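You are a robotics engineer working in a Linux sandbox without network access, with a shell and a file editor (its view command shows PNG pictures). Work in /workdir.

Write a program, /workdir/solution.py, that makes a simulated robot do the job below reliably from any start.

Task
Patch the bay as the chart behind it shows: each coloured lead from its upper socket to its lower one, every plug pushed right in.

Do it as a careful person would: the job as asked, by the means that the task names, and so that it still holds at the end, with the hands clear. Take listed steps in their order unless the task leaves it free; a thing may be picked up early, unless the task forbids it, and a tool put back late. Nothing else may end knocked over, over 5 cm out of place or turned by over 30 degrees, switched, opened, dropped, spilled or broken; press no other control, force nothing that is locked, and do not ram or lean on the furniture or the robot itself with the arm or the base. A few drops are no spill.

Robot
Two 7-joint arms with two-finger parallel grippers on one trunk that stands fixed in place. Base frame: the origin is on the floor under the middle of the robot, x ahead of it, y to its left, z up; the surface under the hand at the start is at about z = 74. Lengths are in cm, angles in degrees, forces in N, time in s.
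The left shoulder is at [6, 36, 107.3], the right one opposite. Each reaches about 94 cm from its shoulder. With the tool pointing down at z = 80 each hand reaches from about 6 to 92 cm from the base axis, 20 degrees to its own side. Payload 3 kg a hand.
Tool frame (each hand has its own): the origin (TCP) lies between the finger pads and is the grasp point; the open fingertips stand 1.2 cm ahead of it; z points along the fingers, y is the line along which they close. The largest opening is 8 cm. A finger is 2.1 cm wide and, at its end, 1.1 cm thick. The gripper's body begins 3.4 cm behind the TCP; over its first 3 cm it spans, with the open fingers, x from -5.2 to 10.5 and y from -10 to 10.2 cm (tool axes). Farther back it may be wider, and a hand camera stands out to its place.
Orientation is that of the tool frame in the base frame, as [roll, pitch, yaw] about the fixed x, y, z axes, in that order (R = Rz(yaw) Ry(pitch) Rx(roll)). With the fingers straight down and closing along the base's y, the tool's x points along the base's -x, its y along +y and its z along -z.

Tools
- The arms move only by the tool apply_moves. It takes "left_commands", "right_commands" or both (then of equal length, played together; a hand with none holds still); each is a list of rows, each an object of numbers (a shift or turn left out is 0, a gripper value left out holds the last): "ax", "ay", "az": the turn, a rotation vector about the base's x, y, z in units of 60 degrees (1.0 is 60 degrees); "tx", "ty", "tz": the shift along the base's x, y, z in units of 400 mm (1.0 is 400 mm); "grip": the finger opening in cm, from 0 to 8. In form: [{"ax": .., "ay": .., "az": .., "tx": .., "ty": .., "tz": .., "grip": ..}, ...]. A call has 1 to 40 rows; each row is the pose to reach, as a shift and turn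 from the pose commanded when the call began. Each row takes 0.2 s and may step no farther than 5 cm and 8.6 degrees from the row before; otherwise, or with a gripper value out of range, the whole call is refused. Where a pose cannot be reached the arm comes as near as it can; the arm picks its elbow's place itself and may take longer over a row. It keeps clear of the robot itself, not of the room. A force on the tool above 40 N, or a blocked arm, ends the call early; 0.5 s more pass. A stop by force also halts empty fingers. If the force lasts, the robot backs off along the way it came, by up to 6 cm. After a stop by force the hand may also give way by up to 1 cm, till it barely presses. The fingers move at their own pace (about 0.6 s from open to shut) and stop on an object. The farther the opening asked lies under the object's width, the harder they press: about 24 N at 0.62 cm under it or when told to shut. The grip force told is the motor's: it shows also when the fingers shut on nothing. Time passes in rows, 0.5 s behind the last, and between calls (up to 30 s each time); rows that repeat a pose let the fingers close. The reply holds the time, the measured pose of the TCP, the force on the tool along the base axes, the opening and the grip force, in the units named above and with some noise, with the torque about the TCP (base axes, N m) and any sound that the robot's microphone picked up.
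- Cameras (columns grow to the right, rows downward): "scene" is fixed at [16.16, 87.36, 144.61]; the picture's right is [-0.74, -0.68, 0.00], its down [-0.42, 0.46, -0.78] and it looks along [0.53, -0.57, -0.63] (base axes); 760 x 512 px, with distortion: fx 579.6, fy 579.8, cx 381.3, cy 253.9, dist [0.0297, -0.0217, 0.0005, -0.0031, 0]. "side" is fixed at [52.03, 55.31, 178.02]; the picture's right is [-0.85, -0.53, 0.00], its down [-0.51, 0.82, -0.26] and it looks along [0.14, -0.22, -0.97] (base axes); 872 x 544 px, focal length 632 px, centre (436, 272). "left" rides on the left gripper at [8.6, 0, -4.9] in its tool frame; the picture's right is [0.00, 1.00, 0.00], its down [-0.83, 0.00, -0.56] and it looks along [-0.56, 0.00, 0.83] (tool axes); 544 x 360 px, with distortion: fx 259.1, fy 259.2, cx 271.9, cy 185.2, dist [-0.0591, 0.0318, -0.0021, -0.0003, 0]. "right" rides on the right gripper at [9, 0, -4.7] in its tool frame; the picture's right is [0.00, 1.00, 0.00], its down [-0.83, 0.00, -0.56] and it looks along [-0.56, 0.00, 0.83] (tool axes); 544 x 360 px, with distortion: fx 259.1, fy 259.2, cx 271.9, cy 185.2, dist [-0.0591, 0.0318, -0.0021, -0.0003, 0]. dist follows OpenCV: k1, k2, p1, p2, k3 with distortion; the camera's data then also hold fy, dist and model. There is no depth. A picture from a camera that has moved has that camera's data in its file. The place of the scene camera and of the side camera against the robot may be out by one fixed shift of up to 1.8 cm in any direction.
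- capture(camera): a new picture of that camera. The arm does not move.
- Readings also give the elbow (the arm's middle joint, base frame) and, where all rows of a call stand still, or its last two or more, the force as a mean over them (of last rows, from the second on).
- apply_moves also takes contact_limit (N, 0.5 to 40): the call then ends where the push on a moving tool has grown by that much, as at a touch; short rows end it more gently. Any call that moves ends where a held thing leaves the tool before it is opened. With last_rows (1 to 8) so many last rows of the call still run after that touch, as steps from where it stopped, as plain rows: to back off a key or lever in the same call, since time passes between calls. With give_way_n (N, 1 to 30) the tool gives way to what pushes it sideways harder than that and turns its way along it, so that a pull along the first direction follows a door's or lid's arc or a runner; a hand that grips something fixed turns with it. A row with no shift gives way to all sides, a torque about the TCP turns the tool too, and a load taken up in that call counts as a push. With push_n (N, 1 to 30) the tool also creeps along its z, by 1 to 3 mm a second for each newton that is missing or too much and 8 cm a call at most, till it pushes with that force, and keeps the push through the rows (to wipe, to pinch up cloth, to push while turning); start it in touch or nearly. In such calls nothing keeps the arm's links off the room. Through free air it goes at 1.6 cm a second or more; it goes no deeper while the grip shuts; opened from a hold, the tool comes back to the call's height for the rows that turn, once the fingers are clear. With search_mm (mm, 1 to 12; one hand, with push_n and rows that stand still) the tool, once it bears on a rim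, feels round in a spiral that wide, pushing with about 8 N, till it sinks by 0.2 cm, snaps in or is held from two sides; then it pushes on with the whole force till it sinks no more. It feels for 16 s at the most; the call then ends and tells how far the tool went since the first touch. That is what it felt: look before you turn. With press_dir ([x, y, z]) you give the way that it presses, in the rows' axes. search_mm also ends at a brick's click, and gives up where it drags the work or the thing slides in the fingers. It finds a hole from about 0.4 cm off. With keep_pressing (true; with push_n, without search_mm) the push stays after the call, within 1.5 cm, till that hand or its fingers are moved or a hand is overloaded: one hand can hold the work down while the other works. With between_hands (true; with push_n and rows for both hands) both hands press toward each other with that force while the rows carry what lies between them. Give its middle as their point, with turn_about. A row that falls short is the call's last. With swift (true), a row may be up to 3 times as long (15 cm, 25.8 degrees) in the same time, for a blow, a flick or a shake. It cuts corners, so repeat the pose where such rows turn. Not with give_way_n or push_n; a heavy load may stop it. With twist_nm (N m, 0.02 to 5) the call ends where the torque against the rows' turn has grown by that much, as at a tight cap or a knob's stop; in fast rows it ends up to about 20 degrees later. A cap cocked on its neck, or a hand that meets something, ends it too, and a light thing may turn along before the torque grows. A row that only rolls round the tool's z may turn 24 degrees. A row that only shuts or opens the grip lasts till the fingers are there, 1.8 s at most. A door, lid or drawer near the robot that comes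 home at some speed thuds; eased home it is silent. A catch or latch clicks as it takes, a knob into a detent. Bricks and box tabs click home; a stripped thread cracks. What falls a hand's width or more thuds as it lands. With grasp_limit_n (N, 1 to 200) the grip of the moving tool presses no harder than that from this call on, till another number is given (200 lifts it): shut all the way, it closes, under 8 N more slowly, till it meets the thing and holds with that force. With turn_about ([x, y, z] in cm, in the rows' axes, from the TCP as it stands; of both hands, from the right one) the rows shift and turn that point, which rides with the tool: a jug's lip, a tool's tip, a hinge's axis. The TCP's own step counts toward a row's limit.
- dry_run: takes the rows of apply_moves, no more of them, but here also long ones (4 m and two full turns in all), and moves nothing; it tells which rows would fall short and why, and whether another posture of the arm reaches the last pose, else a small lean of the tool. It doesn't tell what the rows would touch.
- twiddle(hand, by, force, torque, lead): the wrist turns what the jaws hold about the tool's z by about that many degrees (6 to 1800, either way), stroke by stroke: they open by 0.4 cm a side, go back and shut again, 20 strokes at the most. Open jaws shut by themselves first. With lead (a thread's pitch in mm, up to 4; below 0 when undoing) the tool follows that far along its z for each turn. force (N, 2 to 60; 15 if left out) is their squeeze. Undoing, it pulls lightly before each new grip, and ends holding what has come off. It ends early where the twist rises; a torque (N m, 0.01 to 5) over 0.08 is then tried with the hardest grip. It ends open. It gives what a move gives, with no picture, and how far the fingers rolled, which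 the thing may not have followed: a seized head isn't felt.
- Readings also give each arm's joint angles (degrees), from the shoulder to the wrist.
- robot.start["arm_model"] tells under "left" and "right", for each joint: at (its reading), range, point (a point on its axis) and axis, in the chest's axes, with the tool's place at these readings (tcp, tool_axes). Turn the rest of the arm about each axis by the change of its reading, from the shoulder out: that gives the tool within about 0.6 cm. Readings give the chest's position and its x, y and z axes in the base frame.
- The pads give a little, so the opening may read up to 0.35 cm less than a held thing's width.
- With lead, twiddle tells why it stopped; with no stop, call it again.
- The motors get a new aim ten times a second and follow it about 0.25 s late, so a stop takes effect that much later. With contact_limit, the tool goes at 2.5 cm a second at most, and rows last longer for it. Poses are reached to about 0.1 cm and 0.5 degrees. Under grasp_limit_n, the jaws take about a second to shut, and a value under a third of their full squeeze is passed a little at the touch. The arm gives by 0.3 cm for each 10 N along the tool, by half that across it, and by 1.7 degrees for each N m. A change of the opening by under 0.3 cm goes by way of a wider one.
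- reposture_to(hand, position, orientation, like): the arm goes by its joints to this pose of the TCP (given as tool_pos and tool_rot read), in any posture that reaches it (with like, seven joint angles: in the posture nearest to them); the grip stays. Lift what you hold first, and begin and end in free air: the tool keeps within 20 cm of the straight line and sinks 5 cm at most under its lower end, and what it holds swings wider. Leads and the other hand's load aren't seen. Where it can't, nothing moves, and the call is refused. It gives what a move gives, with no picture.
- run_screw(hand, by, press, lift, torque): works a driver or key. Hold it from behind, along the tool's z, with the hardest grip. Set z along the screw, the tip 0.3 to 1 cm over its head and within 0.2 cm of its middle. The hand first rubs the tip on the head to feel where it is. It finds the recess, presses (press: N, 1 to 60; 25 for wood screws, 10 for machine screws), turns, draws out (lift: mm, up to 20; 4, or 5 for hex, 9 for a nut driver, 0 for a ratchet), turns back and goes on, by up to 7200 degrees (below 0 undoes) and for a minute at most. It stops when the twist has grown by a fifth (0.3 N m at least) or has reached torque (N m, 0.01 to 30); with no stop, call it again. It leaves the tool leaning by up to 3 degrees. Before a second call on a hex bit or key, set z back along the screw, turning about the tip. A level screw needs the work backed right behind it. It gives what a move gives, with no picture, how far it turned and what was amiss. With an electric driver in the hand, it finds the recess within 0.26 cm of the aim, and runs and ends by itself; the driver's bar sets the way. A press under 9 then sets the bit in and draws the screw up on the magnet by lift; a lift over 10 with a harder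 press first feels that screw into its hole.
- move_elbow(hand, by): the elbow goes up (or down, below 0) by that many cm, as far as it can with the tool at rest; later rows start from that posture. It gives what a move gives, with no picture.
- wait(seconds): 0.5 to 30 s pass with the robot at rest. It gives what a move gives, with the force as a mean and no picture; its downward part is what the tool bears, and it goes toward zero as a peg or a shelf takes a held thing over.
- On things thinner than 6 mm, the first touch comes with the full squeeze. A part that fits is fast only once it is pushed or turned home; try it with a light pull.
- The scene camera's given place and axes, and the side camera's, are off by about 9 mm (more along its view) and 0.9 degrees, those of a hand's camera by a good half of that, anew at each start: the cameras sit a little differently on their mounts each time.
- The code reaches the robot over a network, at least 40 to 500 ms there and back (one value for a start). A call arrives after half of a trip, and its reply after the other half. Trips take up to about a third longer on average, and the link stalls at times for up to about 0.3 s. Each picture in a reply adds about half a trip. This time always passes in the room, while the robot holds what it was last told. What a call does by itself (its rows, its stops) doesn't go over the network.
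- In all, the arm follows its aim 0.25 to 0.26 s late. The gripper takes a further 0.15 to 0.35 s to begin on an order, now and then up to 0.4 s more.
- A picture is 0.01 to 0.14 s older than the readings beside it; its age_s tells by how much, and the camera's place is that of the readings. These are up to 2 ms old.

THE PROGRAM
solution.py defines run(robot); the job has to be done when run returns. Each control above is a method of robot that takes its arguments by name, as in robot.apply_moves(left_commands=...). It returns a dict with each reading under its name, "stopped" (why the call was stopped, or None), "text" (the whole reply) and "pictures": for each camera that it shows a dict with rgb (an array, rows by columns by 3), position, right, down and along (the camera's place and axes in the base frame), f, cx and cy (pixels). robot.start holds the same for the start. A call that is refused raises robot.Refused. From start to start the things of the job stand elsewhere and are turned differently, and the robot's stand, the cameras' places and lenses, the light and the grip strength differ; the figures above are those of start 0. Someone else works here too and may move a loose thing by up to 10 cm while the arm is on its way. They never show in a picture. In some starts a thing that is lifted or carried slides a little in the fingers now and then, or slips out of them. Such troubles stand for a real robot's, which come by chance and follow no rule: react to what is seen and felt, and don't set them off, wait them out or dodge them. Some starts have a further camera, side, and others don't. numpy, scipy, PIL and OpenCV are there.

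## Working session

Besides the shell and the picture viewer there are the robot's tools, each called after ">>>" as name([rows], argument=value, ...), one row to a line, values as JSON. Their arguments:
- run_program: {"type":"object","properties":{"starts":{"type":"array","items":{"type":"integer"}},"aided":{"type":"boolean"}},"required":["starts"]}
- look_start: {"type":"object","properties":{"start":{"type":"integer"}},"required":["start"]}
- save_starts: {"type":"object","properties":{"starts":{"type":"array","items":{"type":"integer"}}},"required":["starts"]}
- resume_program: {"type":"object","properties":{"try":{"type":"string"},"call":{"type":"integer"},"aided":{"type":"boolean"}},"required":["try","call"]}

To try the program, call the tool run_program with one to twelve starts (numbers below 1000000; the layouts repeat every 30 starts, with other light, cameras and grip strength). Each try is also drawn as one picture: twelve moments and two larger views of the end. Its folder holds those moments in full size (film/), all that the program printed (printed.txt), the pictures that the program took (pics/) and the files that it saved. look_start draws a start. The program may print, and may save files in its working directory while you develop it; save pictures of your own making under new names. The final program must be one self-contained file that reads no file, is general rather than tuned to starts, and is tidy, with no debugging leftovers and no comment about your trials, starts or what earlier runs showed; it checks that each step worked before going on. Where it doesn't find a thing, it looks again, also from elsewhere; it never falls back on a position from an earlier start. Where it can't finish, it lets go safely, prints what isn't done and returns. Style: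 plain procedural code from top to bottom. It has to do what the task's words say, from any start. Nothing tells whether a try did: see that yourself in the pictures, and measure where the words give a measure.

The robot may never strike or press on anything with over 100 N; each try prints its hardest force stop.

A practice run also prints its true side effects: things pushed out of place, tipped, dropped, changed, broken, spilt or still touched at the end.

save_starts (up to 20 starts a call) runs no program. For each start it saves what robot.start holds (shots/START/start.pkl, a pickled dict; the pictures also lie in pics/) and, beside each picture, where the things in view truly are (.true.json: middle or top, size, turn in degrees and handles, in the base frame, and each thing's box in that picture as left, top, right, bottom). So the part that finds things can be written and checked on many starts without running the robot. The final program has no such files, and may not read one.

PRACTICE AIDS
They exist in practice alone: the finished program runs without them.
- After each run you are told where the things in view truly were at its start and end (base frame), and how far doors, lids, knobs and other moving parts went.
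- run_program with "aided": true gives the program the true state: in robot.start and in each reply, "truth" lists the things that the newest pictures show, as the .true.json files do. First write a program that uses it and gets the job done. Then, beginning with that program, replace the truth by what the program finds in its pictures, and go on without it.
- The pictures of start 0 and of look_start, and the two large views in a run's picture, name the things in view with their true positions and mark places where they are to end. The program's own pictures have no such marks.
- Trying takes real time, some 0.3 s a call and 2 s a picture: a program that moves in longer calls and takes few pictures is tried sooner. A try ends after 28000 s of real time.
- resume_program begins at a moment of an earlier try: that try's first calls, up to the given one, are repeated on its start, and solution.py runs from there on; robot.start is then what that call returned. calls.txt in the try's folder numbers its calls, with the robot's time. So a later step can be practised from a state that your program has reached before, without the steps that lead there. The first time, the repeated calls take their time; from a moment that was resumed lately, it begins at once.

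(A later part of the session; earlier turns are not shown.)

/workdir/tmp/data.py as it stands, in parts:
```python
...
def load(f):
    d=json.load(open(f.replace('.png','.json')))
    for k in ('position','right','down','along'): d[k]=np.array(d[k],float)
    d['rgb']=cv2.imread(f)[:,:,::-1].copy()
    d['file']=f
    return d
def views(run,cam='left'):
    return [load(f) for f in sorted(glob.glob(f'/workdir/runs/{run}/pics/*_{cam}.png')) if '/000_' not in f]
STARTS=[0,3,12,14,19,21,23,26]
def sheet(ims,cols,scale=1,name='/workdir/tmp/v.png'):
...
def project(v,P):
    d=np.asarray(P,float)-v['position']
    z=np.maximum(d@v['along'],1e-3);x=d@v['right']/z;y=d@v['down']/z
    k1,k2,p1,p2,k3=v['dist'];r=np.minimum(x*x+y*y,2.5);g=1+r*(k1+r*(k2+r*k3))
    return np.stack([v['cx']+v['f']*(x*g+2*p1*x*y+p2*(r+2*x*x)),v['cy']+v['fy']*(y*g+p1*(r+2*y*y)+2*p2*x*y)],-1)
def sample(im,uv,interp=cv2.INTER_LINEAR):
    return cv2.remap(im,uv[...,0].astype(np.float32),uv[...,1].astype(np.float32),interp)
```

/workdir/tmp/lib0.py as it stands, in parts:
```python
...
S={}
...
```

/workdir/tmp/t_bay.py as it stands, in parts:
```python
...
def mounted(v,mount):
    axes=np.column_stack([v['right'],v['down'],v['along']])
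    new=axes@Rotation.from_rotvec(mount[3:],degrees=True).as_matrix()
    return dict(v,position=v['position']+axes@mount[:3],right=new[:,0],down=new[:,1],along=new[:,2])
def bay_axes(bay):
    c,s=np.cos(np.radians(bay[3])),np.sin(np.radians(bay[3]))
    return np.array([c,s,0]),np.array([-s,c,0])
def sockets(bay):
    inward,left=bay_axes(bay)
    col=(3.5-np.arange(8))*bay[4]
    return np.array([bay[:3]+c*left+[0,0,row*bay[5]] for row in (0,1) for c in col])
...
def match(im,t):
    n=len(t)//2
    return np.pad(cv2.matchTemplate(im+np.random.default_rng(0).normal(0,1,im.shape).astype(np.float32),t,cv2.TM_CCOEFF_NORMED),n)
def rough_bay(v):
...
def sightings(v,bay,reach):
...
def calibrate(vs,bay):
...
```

```bash
cd /workdir/tmp; cat > t2.py <<'E'
from t_bay import *
import pickle
cal=pickle.load(open('cal.pkl','rb'))
for s in (3,12,21,0):
    v=views(f'010_start{s}');x=cal[s];S=sockets(x[:6])
    print(s,v[0]['f'],v[0]['fy'],v[0]['cx'],v[0]['cy'],v[0]['dist'])
    for i in (0,2,3,4,5,7,8,9):
        m=mounted(v[i],x[6:]);se=sightings(m,x[:6],0.6)
        if not se: continue
        r=project(m,S[[k for k,_,_ in se]])-[q for _,q,_ in se]
        print(' ',i,v[i]['age_s'],len(se),r.mean(0),r.std(0))
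E
python3 t2.py; grep -n "^go" ../runs/010_start12/printed.txt | cut -c1-130 | head -8
```

```text
3 259.1 259.2 271.9 185.2 [-0.0591, 0.0318, -0.0021, -0.0003, 0]
  0 0.098 16 [-0.079  0.033] [0.051 0.068]
  2 0.107 16 [-0.074 -0.013] [0.115 0.065]
  3 0.102 15 [ 0.06  -0.063] [0.189 0.11 ]
  4 0.095 15 [-0.049  0.123] [0.259 0.077]
  5 0.109 14 [ 0.128 -0.062] [0.074 0.036]
  7 0.095 8 [0.992 0.163] [0.423 0.088]
  8 0.08 11 [0.175 0.061] [0.146 0.142]
  9 0.099 12 [ 0.45  -0.056] [0.069 0.035]
12 259.1 259.2 271.9 185.2 [-0.0591, 0.0318, -0.0021, -0.0003, 0]
  0 0.054 16 [0.161 0.007] [0.073 0.03 ]
  2 0.034 16 [0.235 0.028] [0.139 0.181]
  3 0.033 16 [-0.081  0.064] [0.091 0.089]
  4 0.041 15 [-0.07  -0.141] [0.106 0.114]
  5 0.04 14 [-0.222  0.03 ] [0.09  0.077]
  7 0.038 7 [-0.266  0.69 ] [0.128 0.092]
  8 0.039 9 [-0.287  0.289] [0.148 0.336]
  9 0.039 11 [0.417 0.006] [0.069 0.052]
21 259.1 259.2 271.9 185.2 [-0.0591, 0.0318, -0.0021, -0.0003, 0]
  0 0.038 16 [-0.031  0.014] [0.043 0.071]
  2 0.041 16 [-0.077 -0.027] [0.08  0.058]
  3 0.028 14 [0.037 0.012] [0.12  0.078]
  4 0.029 14 [-0.052  0.094] [0.105 0.051]
  5 0.04 14 [ 0.167 -0.079] [0.093 0.069]
  7 0.049 8 [0.16  0.168] [0.046 0.054]
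  8 0.033 12 [-0.047  0.11 ] [0.158 0.078]
  9 0.046 12 [0.026 0.016] [0.083 0.045]
0 259.1 259.2 271.9 185.2 [-0.0591, 0.0318, -0.0021, -0.0003, 0]
  0 0.045 16 [0.006 0.015] [0.051 0.069]
  2 0.02 16 [ 0.007 -0.   ] [0.032 0.06 ]
  3 0.03 14 [-0.039  0.019] [0.05 0.04]
  4 0.049 16 [-0.031 -0.036] [0.045 0.049]
  5 0.031 14 [0.065 0.006] [0.062 0.066]
  7 0.042 9 [-0.413 -0.145] [0.085 0.064]
  8 0.044 12 [-0.463 -0.026] [0.305 0.088]
  9 0.029 12 [-0.004 -0.016] [0.067 0.033]
1:go [ 35 -40 110] -> [34.92, -39.8, 109.83] [179.7, 0.1, -179.9] F [-1.0, -0.1, -0.8] M [-0.03, -0.01, -0.04] op 8.0 0.1 stop Non
2:go [ 52  40 104] -> [52.13, 39.95, 104.04] [179.9, -0.1, 180.0] F [0.6, -0.2, 0.2] M [-0.01, -0.03, 0.0] op 8.03 0.1 stop None [
3:go [63.58 36.   97.49] -> [63.54, 36.16, 97.4] [180.0, 14.9, -179.8] F [-0.3, 0.5, 0.1] M [0.01, 0.02, 0.01] op 8.03 0.0 stop No
4:go [ 75.4   36.   100.11] -> [75.3, 35.93, 100.07] [-180.0, 48.1, 179.8] F [0.0, 0.6, -0.2] M [-0.03, -0.01, -0.03] op 8.03 0.0 
5:go [72.89 36.   88.4 ] -> [73.05, 35.84, 88.36] [-179.8, 32.1, 179.9] F [-0.1, 1.2, -0.6] M [0.02, 0.01, 0.02] op 8.03 0.0 stop 
6:go [73.34 44.26 88.67] -> [73.16, 44.38, 88.78] [180.0, 9.9, 142.1] F [0.3, 0.5, 0.6] M [-0.01, -0.02, -0.02] op 8.03 0.0 stop N
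7:go [73.34 26.74 88.67] -> [73.31, 26.7, 88.71] [179.7, 10.2, -141.9] F [0.4, 0.1, -0.5] M [0.0, -0.02, 0.02] op 8.03 0.1 stop No
8:go [76.62 36.   89.68] -> [76.62, 36.02, 89.72] [-179.9, -10.3, 179.9] F [-1.1, 0.0, 0.6] M [0.01, 0.02, -0.01] op 8.03 0.0 stop
```

```bash
cd /workdir/tmp; cat > t_chart.py <<'E'
from t_bay import *
from scipy.optimize import linear_sum_assignment
import itertools
def rays(v,uv):
    K=np.array([[v['f'],0,v['cx']],[0,v['fy'],v['cy']],[0,0,1.]])
    n=cv2.undistortPoints(np.array(uv,float).reshape(-1,1,2),K,np.array(v['dist'],float)).reshape(-1,2)
    return n[:,:1]*v['right']+n[:,1:]*v['down']+v['along']
def read_chart(v,bay):
    inward,left=bay_axes(bay)
    val=cv2.GaussianBlur(v['rgb'].max(2).astype(np.float32),(0,0),0.8)
    sc=[]
    for r in (4.5,5.5,7,8.5,10):
        n=int(r*1.5);u,w=np.mgrid[-n:n+1,-n:n+1]
        sc.append(match(val,np.clip(r+0.5-np.hypot(u,w),0,1).astype(np.float32)))
    sc=np.max(sc,0)
    i,j=np.nonzero((sc==ndimage.maximum_filter(sc,9))&(sc>0.7))
    d=rays(v,np.c_[j,i]);flat=np.c_[d@left,d[:,2]]/(d@inward)[:,None]
    rows=[]
    for a,b in itertools.permutations(range(len(i)),2):
        span=flat[a]-flat[b]
        if span[0]>max(0.2,3*abs(span[1])):
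            dist=np.linalg.norm(np.linspace(flat[a],flat[b],8)[:,None]-flat,axis=2)
            if dist.min(1).max()<0.04*span[0]: rows.append(dist.argmin(1))
    rows.sort(key=lambda r:-sc[i[r],j[r]].sum())
    if len(rows)<2: return None
    up,low=sorted(rows[:2],key=lambda r:-flat[r,1].mean())
    col=cv2.blur(v['rgb'].astype(np.float32),(5,5))[i,j]
    cost=np.linalg.norm(np.log(col[up]+20)[:,None]-np.log(col[low]+20),axis=2)
    _,to=linear_sum_assignment(cost)
    return to,(col[up]+col[low[to]])/2,len(i),len(rows),cost[range(8),to].max(),sc[i[np.r_[up,low]],j[np.r_[up,low]]].min()
if __name__=='__main__':
  import pickle;cal=pickle.load(open('cal.pkl','rb'))
  for s in STARTS:
    v=views(f'010_start{s}');x=cal[s]
    r=read_chart(mounted(v[1],x[6:]),x[:6])
    print(s,r[0]+1,r[2:]);print('   ',' '.join('%d,%d,%d'%tuple(c) for c in r[1]))
E
python3 t_chart.py
python3 - <<'E'
import sys;sys.path.insert(0,'/workdir/tmp')
from t_bay import *
import pickle;cal=pickle.load(open('/workdir/tmp/cal.pkl','rb'))
ys=dict(orange=16,green=24.6,white=33.3,white2=29,yellow=41.8,pink=50.5,table=43.9)
for s in (0,3,26):
  v=views(f'010_start{s}')
  for i in (0,8,9):
    m=mounted(v[i],cal[s][6:]);im=cv2.blur(m['rgb'],(3,3))
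    print(s,i,' '.join(k[:2]+':%d,%d,%d'%tuple(sample(im,project(m,np.array([[[75.7,y,74.7]]])))[0,0]) for k,y in ys.items()))
E
```

```text
0 [3 1 4 2 6 7 8 5] (40, 2, np.float32(0.29501536), np.float32(0.87547386))
    234,54,45 254,135,32 254,225,30 66,171,70 64,105,203 153,75,177 254,251,229 254,156,185
3 [3 1 4 2 6 7 8 5] (44, 3, np.float32(0.20291482), np.float32(0.8869544))
    178,43,38 214,116,26 207,185,25 44,141,61 41,79,172 105,56,150 193,198,193 205,122,158
12 [3 1 4 2 6 7 8 5] (38, 2, np.float32(0.2411144), np.float32(0.8887367))
    140,32,30 167,84,21 165,142,22 36,106,46 34,63,138 86,44,119 163,162,158 169,96,126
14 [3 1 4 2 6 7 8 5] (42, 2, np.float32(0.20683211), np.float32(0.8836103))
    201,46,39 238,118,27 234,193,25 52,146,61 51,86,177 123,63,155 222,212,201 235,132,165
19 [3 1 4 2 6 7 8 5] (41, 2, np.float32(0.3571332), np.float32(0.87849855))
    217,47,41 243,137,36 238,213,28 49,162,67 46,92,199 127,66,172 225,226,221 236,143,183
21 [3 1 4 2 6 7 8 5] (33, 2, np.float32(0.19993274), np.float32(0.8815555))
    188,48,43 221,123,31 216,197,29 46,149,65 46,87,185 109,63,157 197,207,203 211,132,168
23 [3 1 4 2 6 7 8 5] (40, 2, np.float32(0.20809625), np.float32(0.8775867))
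    144,34,30 171,87,22 171,147,22 38,109,47 36,65,140 93,48,124 176,174,165 182,102,130
26 [3 1 4 2 6 7 8 5] (40, 2, np.float32(0.25172067), np.float32(0.87067056))
    183,42,38 215,114,25 213,188,21 45,142,61 41,81,180 112,57,157 207,208,207 214,127,166
0 0 or:246,147,60 gr:83,195,86 wh:255,255,252 wh:255,255,251 ye:255,255,83 pi:255,184,212 ta:163,158,142
0 8 or:253,167,77 gr:101,207,98 wh:100,90,71 wh:117,108,93 ye:148,114,12 pi:166,83,98 ta:48,43,36
0 9 or:249,170,77 gr:75,172,76 wh:255,255,254 wh:178,164,143 ye:255,255,89 pi:255,196,226 ta:176,171,154
3 0 or:206,112,37 gr:56,155,71 wh:243,245,240 wh:233,236,230 ye:254,241,69 pi:255,176,220 ta:121,131,129
3 8 or:178,93,28 gr:48,131,60 wh:97,97,90 wh:161,163,156 ye:137,118,13 pi:175,102,133 ta:49,51,50
3 9 or:220,120,39 gr:47,134,60 wh:244,248,243 wh:168,171,165 ye:255,249,76 pi:255,182,228 ta:124,135,133
26 0 or:216,114,39 gr:60,159,73 wh:242,240,238 wh:234,231,229 ye:255,242,74 pi:255,180,226 ta:122,129,128
26 8 or:191,98,38 gr:55,131,64 wh:111,107,99 wh:147,144,140 ye:161,137,25 pi:192,110,143 ta:57,57,57
26 9 or:210,111,38 gr:46,128,59 wh:237,240,240 wh:178,176,173 ye:247,233,77 pi:250,176,221 ta:115,122,121
```

```bash
cd /workdir/tmp; cat > t3.py <<'E'
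from t_bay import *
import pickle,warnings;warnings.simplefilter('ignore')
cal=pickle.load(open('cal.pkl','rb'))
x,y=np.meshgrid(np.arange(105,48,-0.25),np.arange(100,-25,-0.25),indexing='ij');P=np.stack([x,y,x*0+74],-1)
ims=[]
for s in STARTS:
    v=views(f'010_start{s}');st=[]
    for i in (0,6,7,8,9,10,11):
        m=mounted(v[i],cal[s][6:]);im=m['rgb'].astype(np.float32)
        im[260:,:190]=np.nan;im[260:,360:]=np.nan
        uv=project(m,P);a=sample(im,uv);a[(uv[...,0]<0)|(uv[...,0]>543)|(uv[...,1]<0)|(uv[...,1]>359)]=np.nan
        st.append(a)
    a=np.nan_to_num(np.nanmax(st,0));ims.append(a*150/np.median(a[130:160,100:400]))
sheet(ims,2,1.4)
E
python3 t3.py
```

```text
(no output)
```

View /workdir/tmp/v.png

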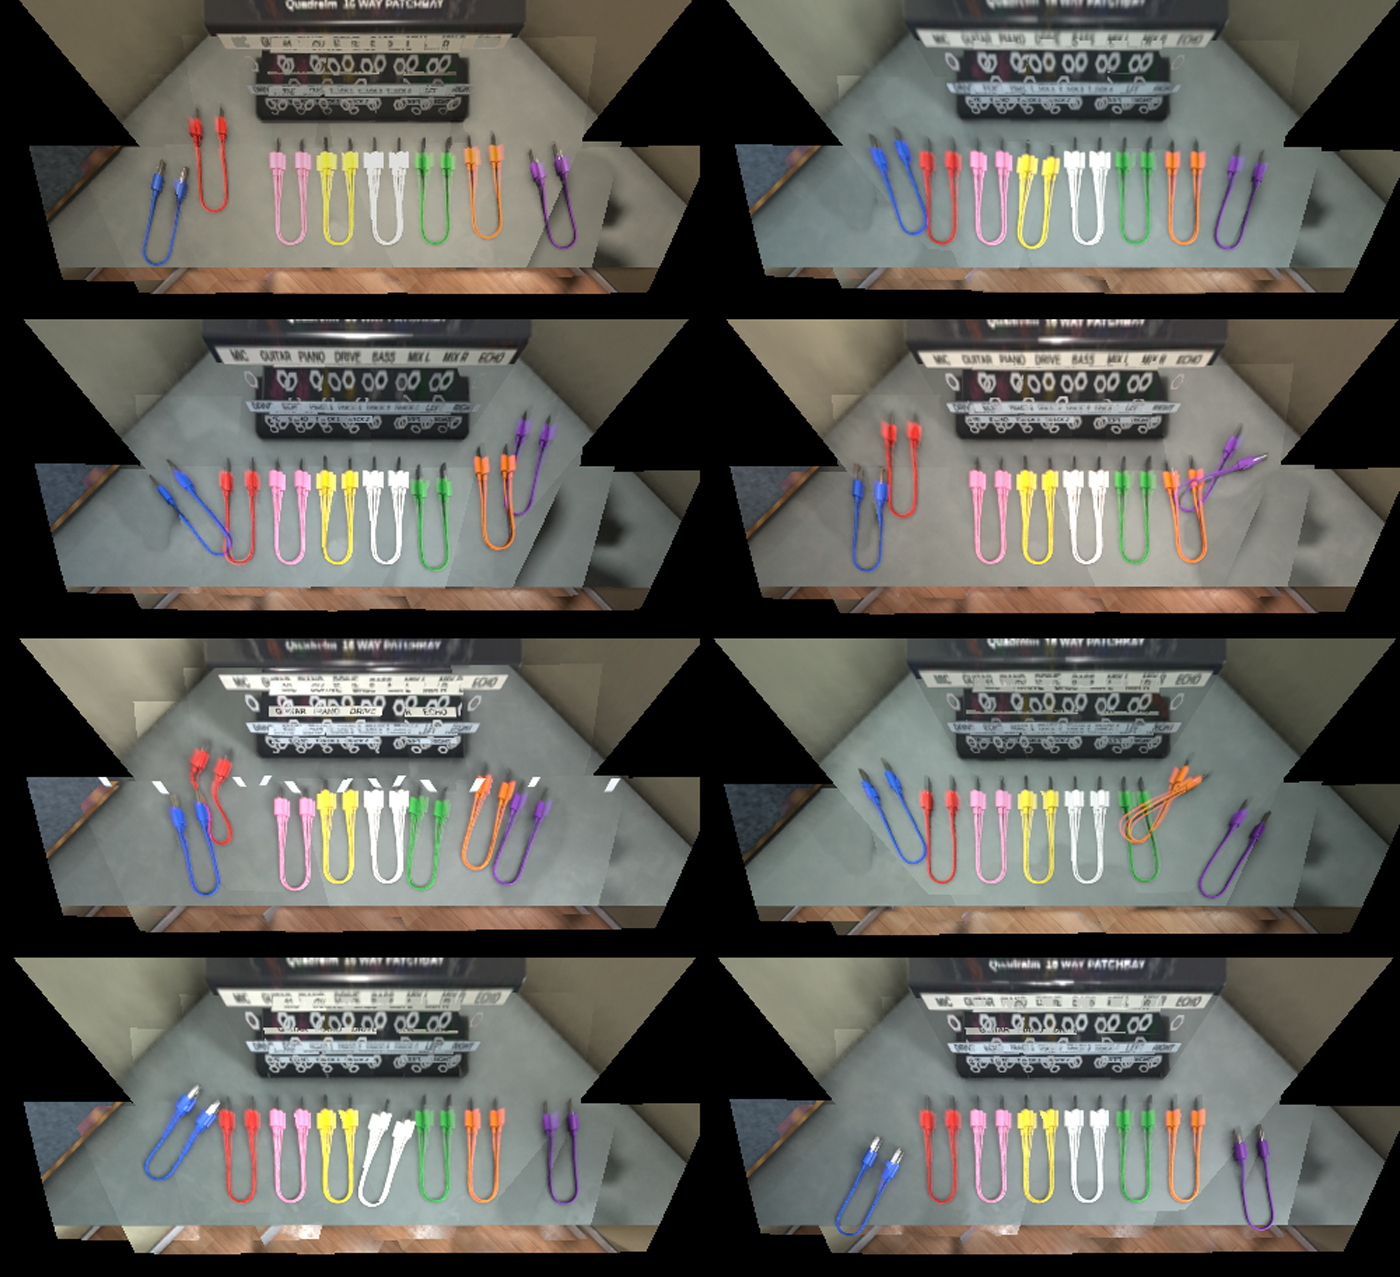

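```bash
cd /workdir/tmp; cat > t_plug.py <<'E'
from t_chart import *
def balanced(rgb):
    log=np.log(cv2.GaussianBlur(rgb.astype(np.float32),(0,0),0.7)+6)
    tint=log-log.mean(2,keepdims=True)
    grey=np.exp(-((tint-np.median(tint,(0,1)))**2).sum(2,keepdims=True)/0.03)+1e-6
    local=cv2.GaussianBlur(tint*grey,(0,0),10)/cv2.GaussianBlur(grey,(0,0),10)[...,None]
    return np.exp(log-np.clip(local,-0.25,0.25).astype(np.float32))
def evidence(v,palette):
    hue,sat,val=cv2.split(cv2.cvtColor(balanced(v['rgb']),cv2.COLOR_RGB2HSV))
    plain=palette[:,1]<0.18
    off=np.array([abs((hue-h+180)%360-180)+40*np.maximum(sat-s-0.15,0)+400*p for (h,s,_),p in zip(palette,plain)])
    mine=off.argmin(0)
    bright=v['rgb'].max(2);ground=cv2.medianBlur(bright,51).astype(np.float32)+2
    out=[]
    for k,(h,s,_) in enumerate(palette):
        if plain[k]:
            e=np.clip(((bright-ground)/np.maximum(np.minimum(255-ground,0.9*ground),15)-0.2)/0.4,0,1)*np.clip((0.17-sat)/0.07,0,1)
        else:
            e=np.clip((sat-0.08)/(0.6*s-0.08),0,1)*(mine==k)*(off[k]<28)
        out.append(e.astype(np.float32))
    return out
def palette_of(cols):
    white=cols[np.argmin(cols.max(1)/cols.min(1))]
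    return cv2.cvtColor((cols/white*white.mean()).astype(np.float32)[None],cv2.COLOR_RGB2HSV)[0]
if __name__=='__main__':
  import pickle,time;cal=pickle.load(open('cal.pkl','rb'));ims=[]
  for s in (0,3,12,14,19,21):
    v=views(f'010_start{s}');x=cal[s]
    to,cols,*_=read_chart(mounted(v[1],x[6:]),x[:6]);pal=palette_of(cols)
    if s in (0,14): print(pal[:,:2].T)
    for i in (6,8,10):
        t=time.time();E=evidence(v[i],pal)
        ims.append(sum(e[...,None]*c/c.max()*255 for e,c in zip(E,cols)))
  print(time.time()-t);sheet(ims,3,0.8)
E
python3 t_plug.py
```

```text
[[  1.859  27.992  52.991 126.352 224.46  278.264   0.    330.375]
 [  0.786   0.861   0.866   0.615   0.713   0.611   0.      0.376]]
[[  1.802  27.279  50.922 129.365 223.616 272.233   0.    332.92 ]
 [  0.783   0.874   0.879   0.659   0.738   0.61    0.      0.41 ]]
0.1418309211730957
```

View /workdir/tmp/v.png

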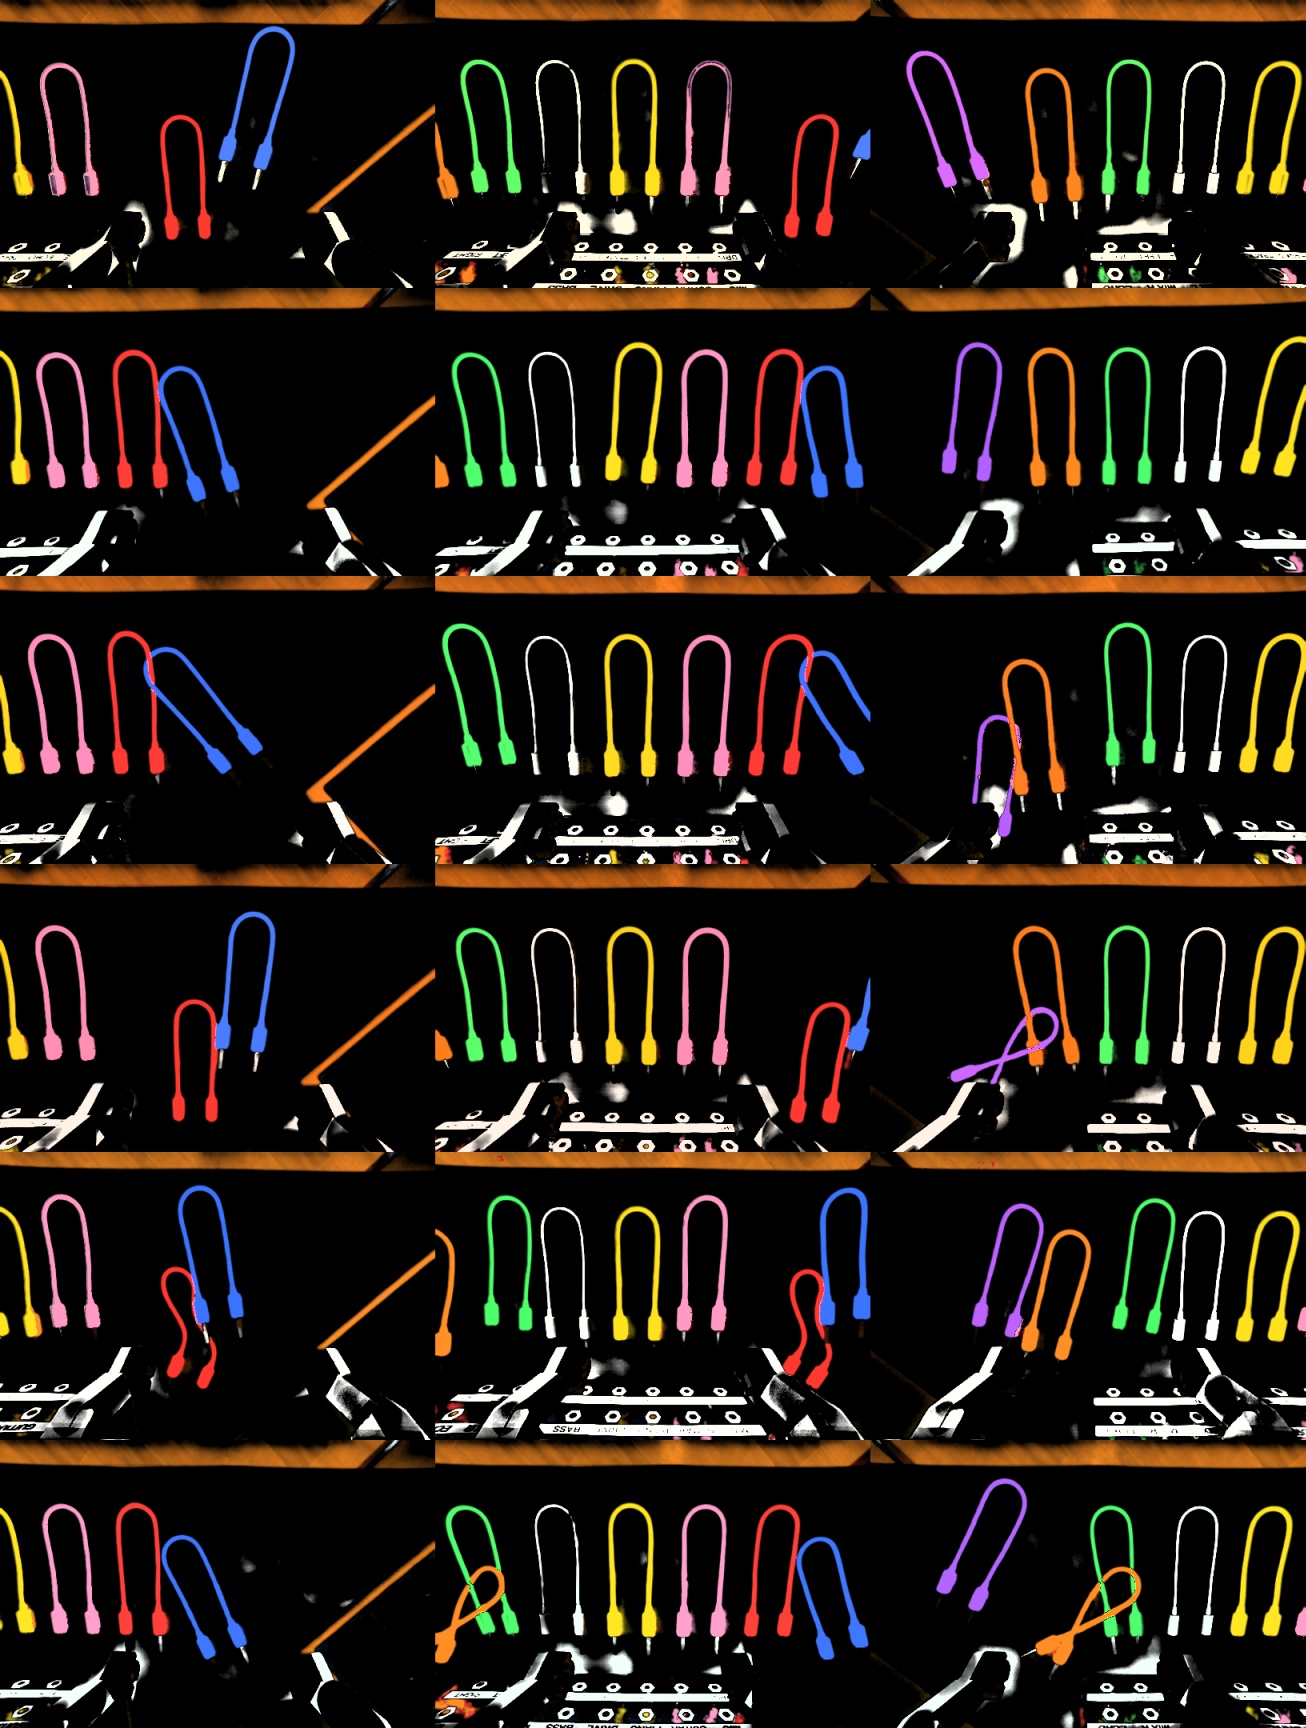

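```bash
cd /workdir/tmp; cat > t_fit.py <<'E'
from t_plug import *
RADIUS,BARREL,PIN,RELIEF=0.7,2.6,2.8,1.1
rng=np.random.default_rng(0)
def disc(d): 
    d=int(d)|1
    return cv2.getStructuringElement(cv2.MORPH_ELLIPSE,(d,d))
def evidence(v,palette,k,distance):
    if 'hsv' not in v: v['hsv']=cv2.split(cv2.cvtColor(balanced(v['rgb']),cv2.COLOR_RGB2HSV))
    hue,sat,val=v['hsv']
    plain=palette[:,1]<0.18
    if plain[k]:
        cm=v['f']/distance
        bright=cv2.GaussianBlur(v['rgb'].max(2),(0,0),0.7)
        ground=cv2.morphologyEx(cv2.morphologyEx(bright,cv2.MORPH_CLOSE,disc(0.7*cm)),cv2.MORPH_OPEN,disc(2.5*cm)).astype(np.float32)+2
        return np.clip(((bright-ground)/np.maximum(np.minimum(255-ground,0.9*ground),15)-0.15)/0.55,0,1)*np.clip((0.24-sat)/0.08,0,1)
    off=np.array([abs((hue-h+180)%360-180)+40*np.maximum(sat-s-0.15,0)+400*p for (h,s,_),p in zip(palette,plain)])
    return (np.clip((sat-0.1)/(0.75*palette[k,1]-0.1),0,1)*(off.argmin(0)==k)*(off[k]<28)).astype(np.float32)
def direction(yaw,pitch=0):
    yaw,pitch=np.radians(yaw),np.radians(pitch)
    return np.stack([np.cos(yaw)*np.cos(pitch),np.sin(yaw)*np.cos(pitch),np.sin(pitch)+0*yaw],-1)
def plug_score(v,e,plugs,edge):
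    c,d=plugs[:,:3],direction(plugs[:,3],plugs[:,4])
    eye=v['position']-c
    along=(eye*d).sum(1,keepdims=True);n=eye-along*d;rho=np.linalg.norm(n,axis=1,keepdims=True)+1e-6;n/=rho
    m=np.cross(d,n)
    def at(s,r,a):
        return sample(e,project(v,c[:,None]+s[...,None]*d[:,None]+(r*np.cos(a))[...,None]*n[:,None]+(r*np.sin(a))[...,None]*m[:,None]))
    graze=np.arccos(np.minimum(RADIUS/rho,1));t=np.linspace(-0.8,0.8,6)[None];one=np.ones_like(rho)
    s=np.hstack([one*t,one*t,one+0*t,-one+0*t])
    arc=lambda seen:np.where(seen,np.pi+t*(np.pi-graze),t*graze)
    a=np.hstack([graze+0*t,-graze+0*t,arc(along>BARREL/2),arc(along<-BARREL/2)])
    barrel=at(s*(BARREL/2-edge),RADIUS-edge,a)-at(s*(BARREL/2+edge),RADIUS+edge,a)
    s=-BARREL/2-one*np.linspace(0.7,1.9,4);a=np.pi/2+0*s
    tail=at(s,0,a)-(at(s,0.6,a)+at(s,0.6,-a))/2
    return 0.8*barrel.mean(1)+0.2*tail.mean(1)
def fit_plug(maps,guess,spread,prior=None):
    mean,spread=np.array(guess,float),np.array(spread,float)
    for it in range(12):
        edge=max(0.3-0.04*it,0.14)
        plugs=mean+spread*rng.normal(size=(400 if it<2 else 150,5));plugs[0]=mean
        score=sum(plug_score(v,e,plugs,edge) for v,e in maps)/len(maps)
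        if prior: score=score-prior(plugs)
        best=plugs[np.argsort(-score)[:12]]
        mean,spread=best.mean(0),0.3*spread+0.9*best.std(0)
    return mean,[float(plug_score(v,e,mean[None],0.2)[0]) for v,e in maps]
def on_plane(v,uv,z):
    d=rays(v,uv);return v['position']+d*(z-v['position'][2])/np.minimum(d[:,2:],-1e-3)
def visible(v,p):
    u,w=project(v,p)
    return 20<u<524 and 15<w<345 and not(w>250 and abs(u-272)>75)
def find_plugs(vs,pal,k,table=74):
    maps=[(v,evidence(v,pal,k,1.15*(v['position'][2]-table))) for v in vs]
    seeds=[]
    for v,e in maps:
        thick=cv2.GaussianBlur(cv2.distanceTransform((e>0.5).astype(np.uint8),cv2.DIST_L2,3),(0,0),2)
        i,j=np.nonzero((thick==ndimage.maximum_filter(thick,9))&(thick>2))
        if not len(i): continue
        for p,r in zip(on_plane(v,np.c_[j,i],table+RADIUS),thick[i,j]):
            r=r*((p-v['position'])@v['along'])/v['f']
            if 0.3<r<1.3 and visible(v,p) and 57<p[0]<(82.5 if 16<p[1]<54 else 90) and p[0]+p[1]<160: seeds.append((r,p))
    found=[];tried=[]
    for _,p in sorted(seeds,key=lambda s:-s[0]):
        if any(np.linalg.norm(p-q)<0.9 for q in tried): continue
        tried.append(p)
        seen=sorted([m for m in maps if visible(m[0],p)],key=lambda m:np.linalg.norm(m[0]['position']-p))[:3]
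        yaws=np.arange(0,360,10.);fan=np.c_[np.tile(p,(36,1)),yaws,0*yaws]
        yaw=yaws[sum(plug_score(v,e,fan,0.3) for v,e in seen).argmax()]
        prior=lambda q:0.05*abs(q[:,2]-table-RADIUS)+0.002*abs(q[:,4])
        plug,sc=max((fit_plug(seen,np.r_[p,yaw+flip,0],[0.35,0.35,0.3,12,6],prior) for flip in (0,180)),key=lambda f:np.mean(f[1]))
        found.append((np.mean(sc),plug,sc))
    found.sort(key=lambda f:-f[0]);out=[]
    for f in found:
        if all(np.linalg.norm(f[1][:3]-g[1][:3])>1.1 for g in out): out.append(f)
    return out
if __name__=='__main__':
  import pickle,time,sys,json;cal=pickle.load(open('cal.pkl','rb'));ims=[]
  names='red orange yellow green blue purple white pink'.split()
  for s in map(int,sys.argv[1:]):
    v=views(f'010_start{s}');x=cal[s];v=[mounted(u,x[6:]) for u in v]
    to,cols,*_=read_chart(v[1],x[:6]);pal=palette_of(cols);t=time.time()
    for k in range(8):
        r=find_plugs(v[6:],pal,k)
        print(s,names[k],' | '.join('%.2f(%d) %.2f %.2f %.2f %.0f %.0f'%(f[0],len(f[2]),*f[1][:3],(f[1][3]+180)%360-180,f[1][4]) for f in r[:2]),'|',[round(float(f[0]),2) for f in r[2:5]])
    print(time.time()-t)
E
python3 t_fit.py 0 14 21; python3 -c "
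import json
for s in (0,14,21):
  d=json.load(open(f'/workdir/shots/{s}/pics/000_scene.true.json'))
  d=d if isinstance(d,list) else list(d.values())[-1]
  print(s,[(i['name'][:3],i['centre'],i.get('heading')) for i in d if 'plug' in i['name']])
" 2>&1 | cut -c1-700
```

```text
0 red 0.92(1) 81.27 64.43 74.79 2 -0 | 0.90(2) 81.50 60.15 74.76 4 0 | []
0 orange 0.87(3) 76.75 11.85 74.70 4 0 | 0.86(3) 76.42 16.12 74.70 4 1 | [0.39, 0.29, 0.27]
0 yellow 0.85(3) 75.53 37.48 74.70 0 1 | 0.84(3) 75.58 41.79 74.70 -1 0 | []
0 green 0.93(3) 75.49 20.30 74.76 -0 -0 | 0.93(3) 75.56 24.58 74.70 -0 -0 | []
0 blue 0.92(2) 72.03 71.45 74.74 -13 0 | 0.91(2) 71.03 67.26 74.70 -13 0 | []
0 purple 0.93(2) 74.97 0.43 74.70 14 0 | 0.93(3) 73.91 4.62 74.75 14 0 | []
0 white 0.82(3) 75.54 33.18 74.85 1 0 | 0.52(3) 75.55 28.97 74.76 1 -1 | [0.37, 0.15]
0 pink 0.75(3) 75.49 50.40 74.76 -2 3 | 0.69(3) 75.52 46.09 74.72 -3 0 | []
8.667903423309326
14 red 0.92(2) 83.75 61.47 74.81 -1 0 | 0.92(1) 83.88 65.74 74.73 -1 0 | []
14 orange 0.90(3) 75.51 16.19 74.76 10 0 | 0.74(3) 75.87 11.89 74.75 7 1 | [0.28, 0.27, 0.26]
14 yellow 0.89(3) 75.62 41.82 74.72 -1 0 | 0.86(3) 75.59 37.51 74.75 0 0 | []
14 green 0.93(3) 75.59 24.63 74.69 -1 -0 | 0.92(3) 75.54 20.36 74.73 -0 0 | []
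14 blue 0.92(2) 74.23 71.36 74.78 -6 0 | 0.91(2) 73.86 67.07 74.79 -3 0 | []
14 purple 0.93(1) 78.69 2.91 74.79 -68 -2 | 0.93(1) 81.67 5.55 74.74 -28 0 | []
14 white 0.89(3) 75.55 33.20 74.91 -1 -0 | 0.77(3) 75.62 28.94 74.82 0 -1 | []
14 pink 0.92(3) 75.58 50.47 74.70 -1 0 | 0.88(3) 75.58 46.14 74.66 -1 0 | []
8.321244955062866
21 red 0.93(3) 75.50 54.61 74.70 0 0 | 0.89(3) 75.47 58.90 74.72 -0 0 | []
21 orange 0.64(2) 79.60 15.03 74.71 -27 4 | 0.63(2) 78.29 13.01 74.78 -61 0 | [0.54, 0.45, 0.25]
21 yellow 0.87(3) 75.50 41.72 74.70 0 0 | 0.85(3) 75.49 37.39 74.75 0 0 | []
21 green 0.88(3) 75.51 24.15 74.66 7 -0 | 0.70(3) 75.62 20.94 74.71 10 -0 | []
21 blue 0.89(1) 78.58 64.79 74.94 24 0 | 0.87(1) 76.82 68.68 75.09 25 0 | []
21 purple 0.93(3) 72.41 4.73 74.68 -29 -0 | 0.92(2) 70.29 1.03 74.67 -30 0 | []
21 white 0.77(3) 75.45 33.06 74.82 -0 -0 | 0.52(3) 75.45 28.83 74.71 1 -1 | [0.19]
21 pink 0.85(3) 75.48 46.01 74.61 -0 0 | 0.85(3) 75.49 50.33 74.61 -1 -0 | []
6.625884294509888
0 [('red', [82.2, 64.5, 74.7], None), ('red', [82.4, 60.2, 74.7], None), ('ora', [77.3, 16.2, 74.7], None), ('ora', [77.6, 11.9, 74.7], None), ('yel', [76.5, 41.8, 74.7], None), ('yel', [76.5, 37.5, 74.7], None), ('gre', [76.5, 24.6, 74.7], None), ('gre', [76.5, 20.3, 74.7], None), ('blu', [72.9, 71.2, 74.7], None), ('blu', [71.9, 67.1, 74.7], None)]
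14 [('red', [84.7, 65.7, 74.7], None), ('red', [84.7, 61.4, 74.7], None), ('ora', [76.4, 16.3, 74.7], None), ('ora', [76.7, 11.9, 74.7], None), ('yel', [76.5, 41.8, 74.7], None), ('yel', [76.5, 37.5, 74.7], None), ('gre', [76.5, 24.6, 74.7], None), ('gre', [76.5, 20.3, 74.7], None), ('blu', [75.2, 71.3, 74.7], None), ('blu', [74.8, 67.0, 74.7], None)]
21 [('red', [76.5, 59.0, 74.7], None), ('red', [76.5, 54.7, 74.7], None), ('ora', [80.3, 14.6, 74.8], None), ('ora', [78.9, 12.3, 74.7], None), ('yel', [76.5, 41.8, 74.7], None), ('yel', [76.5, 37.5, 74.7], None), ('gre', [76.5, 24.4, 74.7], None), ('gre', [76.5, 21.2, 74.7], None), ('blu', [78.0, 69.2, 74.7], None), ('blu', [79.7, 65.3, 74.7], None)]
```

```bash
cd /workdir/tmp; cat > core.py <<'E'
import itertools
from types import SimpleNamespace

import cv2
import numpy as np
from scipy import ndimage
from scipy.optimize import least_squares, linear_sum_assignment
from scipy.spatial.transform import Rotation

COLUMNS, PITCH, ROW_HEIGHT = 8, 4.2, 2.8
RADIUS, BARREL, PIN, RELIEF = 0.7, 2.8, 2.8, 1.0
CAMERA = np.array([8.6, 0, -4.9])
UP = np.array([0, 0, 1.0])
rng = np.random.default_rng(0)


def direction(yaw, pitch=0):
    yaw, pitch = np.radians(yaw), np.radians(pitch)
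    return np.stack([np.cos(yaw) * np.cos(pitch), np.sin(yaw) * np.cos(pitch), np.sin(pitch) + 0 * yaw], -1)


def wrap(angle):
    return (angle + 180) % 360 - 180


def turn_of(pose):
    return Rotation.from_euler('ZXY', [pose[3], pose[5], 180 - pose[4]], degrees=True)


def take_reading(job, reply):
    job.reply = reply
    job.turn = Rotation.from_euler('xyz', reply['left_tool_rot'], degrees=True)
    yaw, roll, pitch = job.turn.as_euler('ZXY', degrees=True)
    job.pose = np.r_[reply['left_tool_pos'], job.pose[3] + wrap(yaw - job.pose[3]), wrap(180 - pitch), roll]


def row(shift, turn=(0, 0, 0), grip=None):
    values = dict(zip(('tx', 'ty', 'tz', 'ax', 'ay', 'az'), map(float, np.r_[np.divide(shift, 40), np.divide(turn, 60)])))
    return values if grip is None else dict(values, grip=float(grip))


def move(job, *poses, step=3.5, grip=None, **options):
    path, last = [], job.pose
    for pose in poses:
        count = max(np.linalg.norm(pose[:3] - last[:3]) / step, np.linalg.norm(pose[3:] - last[3:]) / 7)
        path += list(np.linspace(last, pose, int(count) + 2)[1:])
        last = pose
    for first in range(0, len(path), 24):
        rows = [row(p[:3] - job.pose[:3], (turn_of(p) * job.turn.inv()).as_rotvec(degrees=True), grip)
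                for p in path[first:first + 24]]
        take_reading(job, job.robot.apply_moves(left_commands=rows, **options))
        LOG('move', last, '->', job.pose, 'F', job.reply['left_wrist_force'], job.reply['left_opening'], job.reply['stopped'])
        if job.reply['stopped']:
            return False
    return np.linalg.norm(job.pose[:3] - last[:3]) < 1


def settle(job, pose):
    for _ in range(3):
        if np.linalg.norm(job.pose[:3] - pose[:3]) > 0.05:
            move(job, pose)


def set_grip(job, opening):
    take_reading(job, job.robot.apply_moves(left_commands=[row((0, 0, 0), grip=opening)]))
    LOG('grip', opening, job.reply['left_opening'], job.reply['left_grip_force'], job.reply['left_wrist_force'], job.reply['stopped'])
    return job.reply['left_opening']


def mounted(view, mount):
    axes = np.column_stack([view['right'], view['down'], view['along']])
    right, down, along = (axes @ Rotation.from_rotvec(mount[3:], degrees=True).as_matrix()).T
    return dict(view, position=view['position'] + axes @ mount[:3], right=right, down=down, along=along)


def picture(job):
    return mounted(job.robot.capture(camera='left')['pictures']['left'], job.mount)


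def look(job, eye, yaw, tilt):
    pose = np.r_[eye, yaw, tilt, 0.0]
    pose[:3] -= turn_of(pose).apply(CAMERA)
    move(job, pose, pose, grip=8)
    return picture(job)


def project(view, points):
    d = points - view['position']
    depth = np.maximum(d @ view['along'], 1e-3)
    x, y = d @ view['right'] / depth, d @ view['down'] / depth
    k1, k2, p1, p2, k3 = view['dist']
    r = np.minimum(x * x + y * y, 2.5)
    g = 1 + r * (k1 + r * (k2 + r * k3))
    return np.stack([view['cx'] + view['f'] * (x * g + 2 * p1 * x * y + p2 * (r + 2 * x * x)),
                     view['cy'] + view['fy'] * (y * g + p1 * (r + 2 * y * y) + 2 * p2 * x * y)], -1)


def rays(view, pixels):
    lens = np.array([[view['f'], 0, view['cx']], [0, view['fy'], view['cy']], [0, 0, 1.0]])
    flat = cv2.undistortPoints(np.array(pixels, float).reshape(-1, 1, 2), lens, np.array(view['dist'], float))[:, 0]
    return flat[:, :1] * view['right'] + flat[:, 1:] * view['down'] + view['along']


def sample(image, pixels):
    return cv2.remap(image, pixels.astype(np.float32), None, cv2.INTER_LINEAR)

E
python3 - <<'E'
import re
def grab(f,names):
    s=open('/workdir/tmp/'+f).read()
    return ''.join(re.search(r'^def %s\(.*?(?=^def |^if __name__|\Z)'%n,s,re.S|re.M).group(0) for n in names)
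o=grab('t_bay.py','bay_axes sockets nut_template face_map match rough_bay sightings calibrate'.split())+grab('t_chart.py',['read_chart'])+grab('t_plug.py',['balanced','palette_of'])+grab('t_fit.py','disc evidence plug_score fit_plug on_plane visible find_plugs'.split())
open('/workdir/tmp/see0.py','w').write(o)
E
cat > dev.py <<'E'
import pickle
np.set_printoptions(precision=2,suppress=True,linewidth=200)
def LOG(*a):
    with open('log.txt','a') as f: print(*a,file=f)
def snap(job,name,cam='left'):
    v=job.robot.capture(camera=cam)['pictures'][cam]
    if cam=='left': v=mounted(v,job.mount)
    v=dict(v,pose=job.pose.copy());pickle.dump(v,open(name+'.pkl','wb'));return v
def save(job,name='job'):
    pickle.dump({k:v for k,v in vars(job).items() if k not in('robot','reply')},open(name+'.pkl','wb'))
def begin(robot,state=None):
    job=SimpleNamespace(robot=robot,pose=np.zeros(6),mount=np.zeros(6))
    if state: vars(job).update(pickle.loads(state))
    take_reading(job,robot.start)
    if state: return job
    d=np.array([35,-40,110])-robot.start['right_tool_pos']
    take_reading(job,robot.apply_moves(right_commands=[row(d*k/15) for k in range(1,16)]))
    move(job,np.array([52,40,104,0,0,0.]))
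    vs=[look(job,*a) for a in (([54,36,100],0,15),([66,36,97],0,48),([63,36,88],0,32),([66,50,92],-38,10),([66,21,92],38,10),([69,36,96],0,-10))]
    (_,bay),_=rough_bay(vs[0]);x,ns,rms,_=calibrate([vs[i] for i in (0,2,3,4,5)],bay)
    job.bay,job.mount=x[:6],x[6:];LOG('cal',x,ns,rms)
    job.to,cols,*_=read_chart(mounted(vs[1],job.mount),job.bay);job.pal=palette_of(cols);job.S=sockets(job.bay)
    save(job);return job
def locate(job,k,near):
    near=np.r_[near,74.0]
    vs=[look(job,near+[-7,dy,20],0,-15) for dy in (-5,5)]
    f=find_plugs(vs,job.pal,k);LOG('plugs',[(round(g[0],2),g[1]) for g in f[:3]])
    return [g[1] for g in f[:2]]
def grasp(job,plug,tilt,back):
    yaw=wrap(plug[3]);t=np.radians(tilt)
    p=plug[:3]-back*direction(yaw);p[2]+=1.2*np.cos(t)+1.05*np.sin(t)-0.6
    g=np.r_[p,yaw,tilt,0]
    move(job,g+[0,0,12,0,0,0],g+[0,0,2.5,0,0,0],grip=3.2);settle(job,g+[0,0,2.5,0,0,0])
    move(job,g,step=0.3,contact_limit=5);set_grip(job,0)
    job.hold=job.turn.inv().apply(plug[:3]-job.pose[:3]);job.tilt=tilt
def at(job,centre,yaw=0):
    pose=np.r_[centre,yaw,job.tilt,0];pose[:3]-=turn_of(pose).apply(job.hold);return pose
E
cat > e1.py <<'E'
def run(robot):
    job=begin(robot)
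    A=min(locate(job,2,[75,39.5]),key=lambda p:p[1])
    grasp(job,A,26,1.1);snap(job,'a_grasp')
    S=job.S[3];side=1
    move(job,job.pose+[0,0,6,0,0,0],job.pose+[-3,0,32,0,0,0],step=2.5);snap(job,'b_top');snap(job,'b_top_s','scene')
    pre=S-[6,0,0]
    spot=np.array([64,S[1]+side*20,74])
    top=spot+[8,-side*2,32]
    move(job,at(job,top),step=2);robot.wait(seconds=1);snap(job,'c_s','scene')
    for i,u in enumerate((0.2,0.4,0.6,0.8,1.0)):
        a=u*np.pi/2
        p=np.r_[top[:2]+(pre[:2]-top[:2])*np.sin(a),pre[2]+(top[2]-pre[2])*np.cos(a)*(1-0.3*np.sin(2*a))]
        move(job,at(job,p),step=1.5);snap(job,'d%d_s'%i,'scene')
    snap(job,'e_pre');save(job)
    for dy,dz in ((0,0),(0.1,0),(0.2,0),(0.3,0),(-0.1,0),(-0.2,0),(-0.3,0),(0,0.1),(0,0.2),(0,0.3),(0,-0.1),(0,-0.2),(0,-0.3)):
        p=at(job,S+[-4.2-0.5,dy,dz]);move(job,p,step=0.5);settle(job,p);p0=job.pose.copy()
        move(job,job.pose+[1.7,0,0,0,0,0],step=0.15,contact_limit=4)
        print(dy,dz,p0[:3]-p[:3],'in',job.pose[:3]-p[:3]-[0.5,0,0],job.reply['left_wrist_force'],bool(job.reply['stopped']))
        move(job,p0,step=0.5)
    snap(job,'f_pre');snap(job,'f_s','scene')
E
cat core.py see0.py dev.py e1.py > ../solution.py
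```

```text
(no output)
```

>>> run_program(starts=[0])

```text
start 0: the program ran to its end; ended at 134 s after 108 calls; force stops 0; side effects: patch yellow b is still touched; picture: runs/011_start0/film.png
truly, at the start (base frame, cm): red patch lead middle [72.9, 61.9, 74.3]; red plug middle [82.2, 64.5, 74.7], turned -87.0 degrees; red plug middle [82.4, 60.2, 74.7], turned -87.0 degrees; orange patch lead middle [68.1, 13.4, 74.3]; orange plug middle [77.3, 16.2, 74.7], turned -86.0 degrees; orange plug middle [77.6, 11.9, 74.7], turned -86.0 degrees; yellow patch lead middle [67.0, 39.7, 74.3]; yellow plug middle [76.5, 41.8, 74.7], turned -90.0 degrees; yellow plug middle [76.5, 37.5, 74.7], turned -90.0 degrees; green patch lead middle [67.0, 22.4, 74.3]; green plug middle [76.5, 24.6, 74.7], turned -90.0 degrees; green plug middle [76.5, 20.3, 74.7], turned -90.0 degrees; blue patch lead middle [63.3, 71.4, 74.3]; blue plug middle [72.9, 71.2, 74.7], turned -104.0 degrees; blue plug middle [71.9, 67.1, 74.7], turned -104.0 degrees; purple patch lead middle [66.2, 0.5, 74.3]
truly, at the end (base frame, cm): red patch lead middle [72.9, 61.9, 74.3]; red plug middle [82.2, 64.5, 74.7], turned -87.0 degrees; red plug middle [82.4, 60.2, 74.7], turned -87.0 degrees; orange patch lead middle [68.1, 13.4, 74.3]; orange plug middle [77.3, 16.2, 74.7], turned -86.0 degrees; orange plug middle [77.6, 11.9, 74.7], turned -86.0 degrees; yellow patch lead middle [67.4, 38.9, 74.8]; yellow plug middle [67.5, 50.8, 75.1], turned -19.0 degrees; yellow plug middle [79.4, 37.1, 76.5], turned -90.0 degrees; green patch lead middle [67.0, 22.4, 74.3]; green plug middle [76.5, 24.6, 74.7], turned -90.0 degrees; green plug middle [76.5, 20.3, 74.7],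 turned -90.0 degrees; blue patch lead middle [63.3, 71.4, 74.3]; blue plug middle [72.9, 71.2, 74.7], turned -104.0 degrees; blue plug middle [71.9, 67.1, 74.7], turned -104.0 degrees; purple patch lead middle [66.2, 0.5, 74.3]
0 0 [-0.02  0.04  0.04] in [ 1.1   0.17 -0.05] [-0.4, 1.5, -1.3] True
0.1 0 [ 0.03 -0.03 -0.01] in [ 1.06  0.05 -0.04] [-0.6, 1.3, -0.9] True
0.2 0 [ 0.02 -0.03 -0.02] in [ 1.05 -0.01 -0.02] [-2.6, 0.9, -0.7] False
0.3 0 [0.04 0.05 0.03] in [ 1.03 -0.1   0.02] [0.3, -1.7, -0.2] True
-0.1 0 [-0.03 -0.1   0.02] in [ 0.1   0.09 -0.06] [-1.5, 0.5, -0.6] True
-0.2 0 [0.01 0.03 0.02] in [-0.01  0.07  0.03] [-1.1, 0.3, -1.0] True
-0.3 0 [ 0.02 -0.   -0.03] in [-0.05 -0.01 -0.07] [0.0, -0.2, -0.4] True
0 0.1 [-0.03  0.01  0.02] in [ 0.7   0.1  -0.09] [-0.1, 2.3, -0.7] True
0 0.2 [-0.   -0.01  0.02] in [ 0.92  0.13 -0.07] [1.9, 1.4, -0.4] True
0 0.3 [-0.   -0.03 -0.  ] in [ 0.09  0.01 -0.05] [-0.5, 1.3, -0.5] True
0 -0.1 [-0.01 -0.02 -0.02] in [-0.05 -0.07 -0.04] [-0.6, 0.5, -0.3] True
0 -0.2 [ 0.05  0.05 -0.03] in [-0.05  0.11 -0.06] [-1.1, 0.1, 0.3] True
0 -0.3 [ 0.04 -0.1   0.01] in [-0.04 -0.05 -0.04] [-0.4, 0.0, 0.3] True
```

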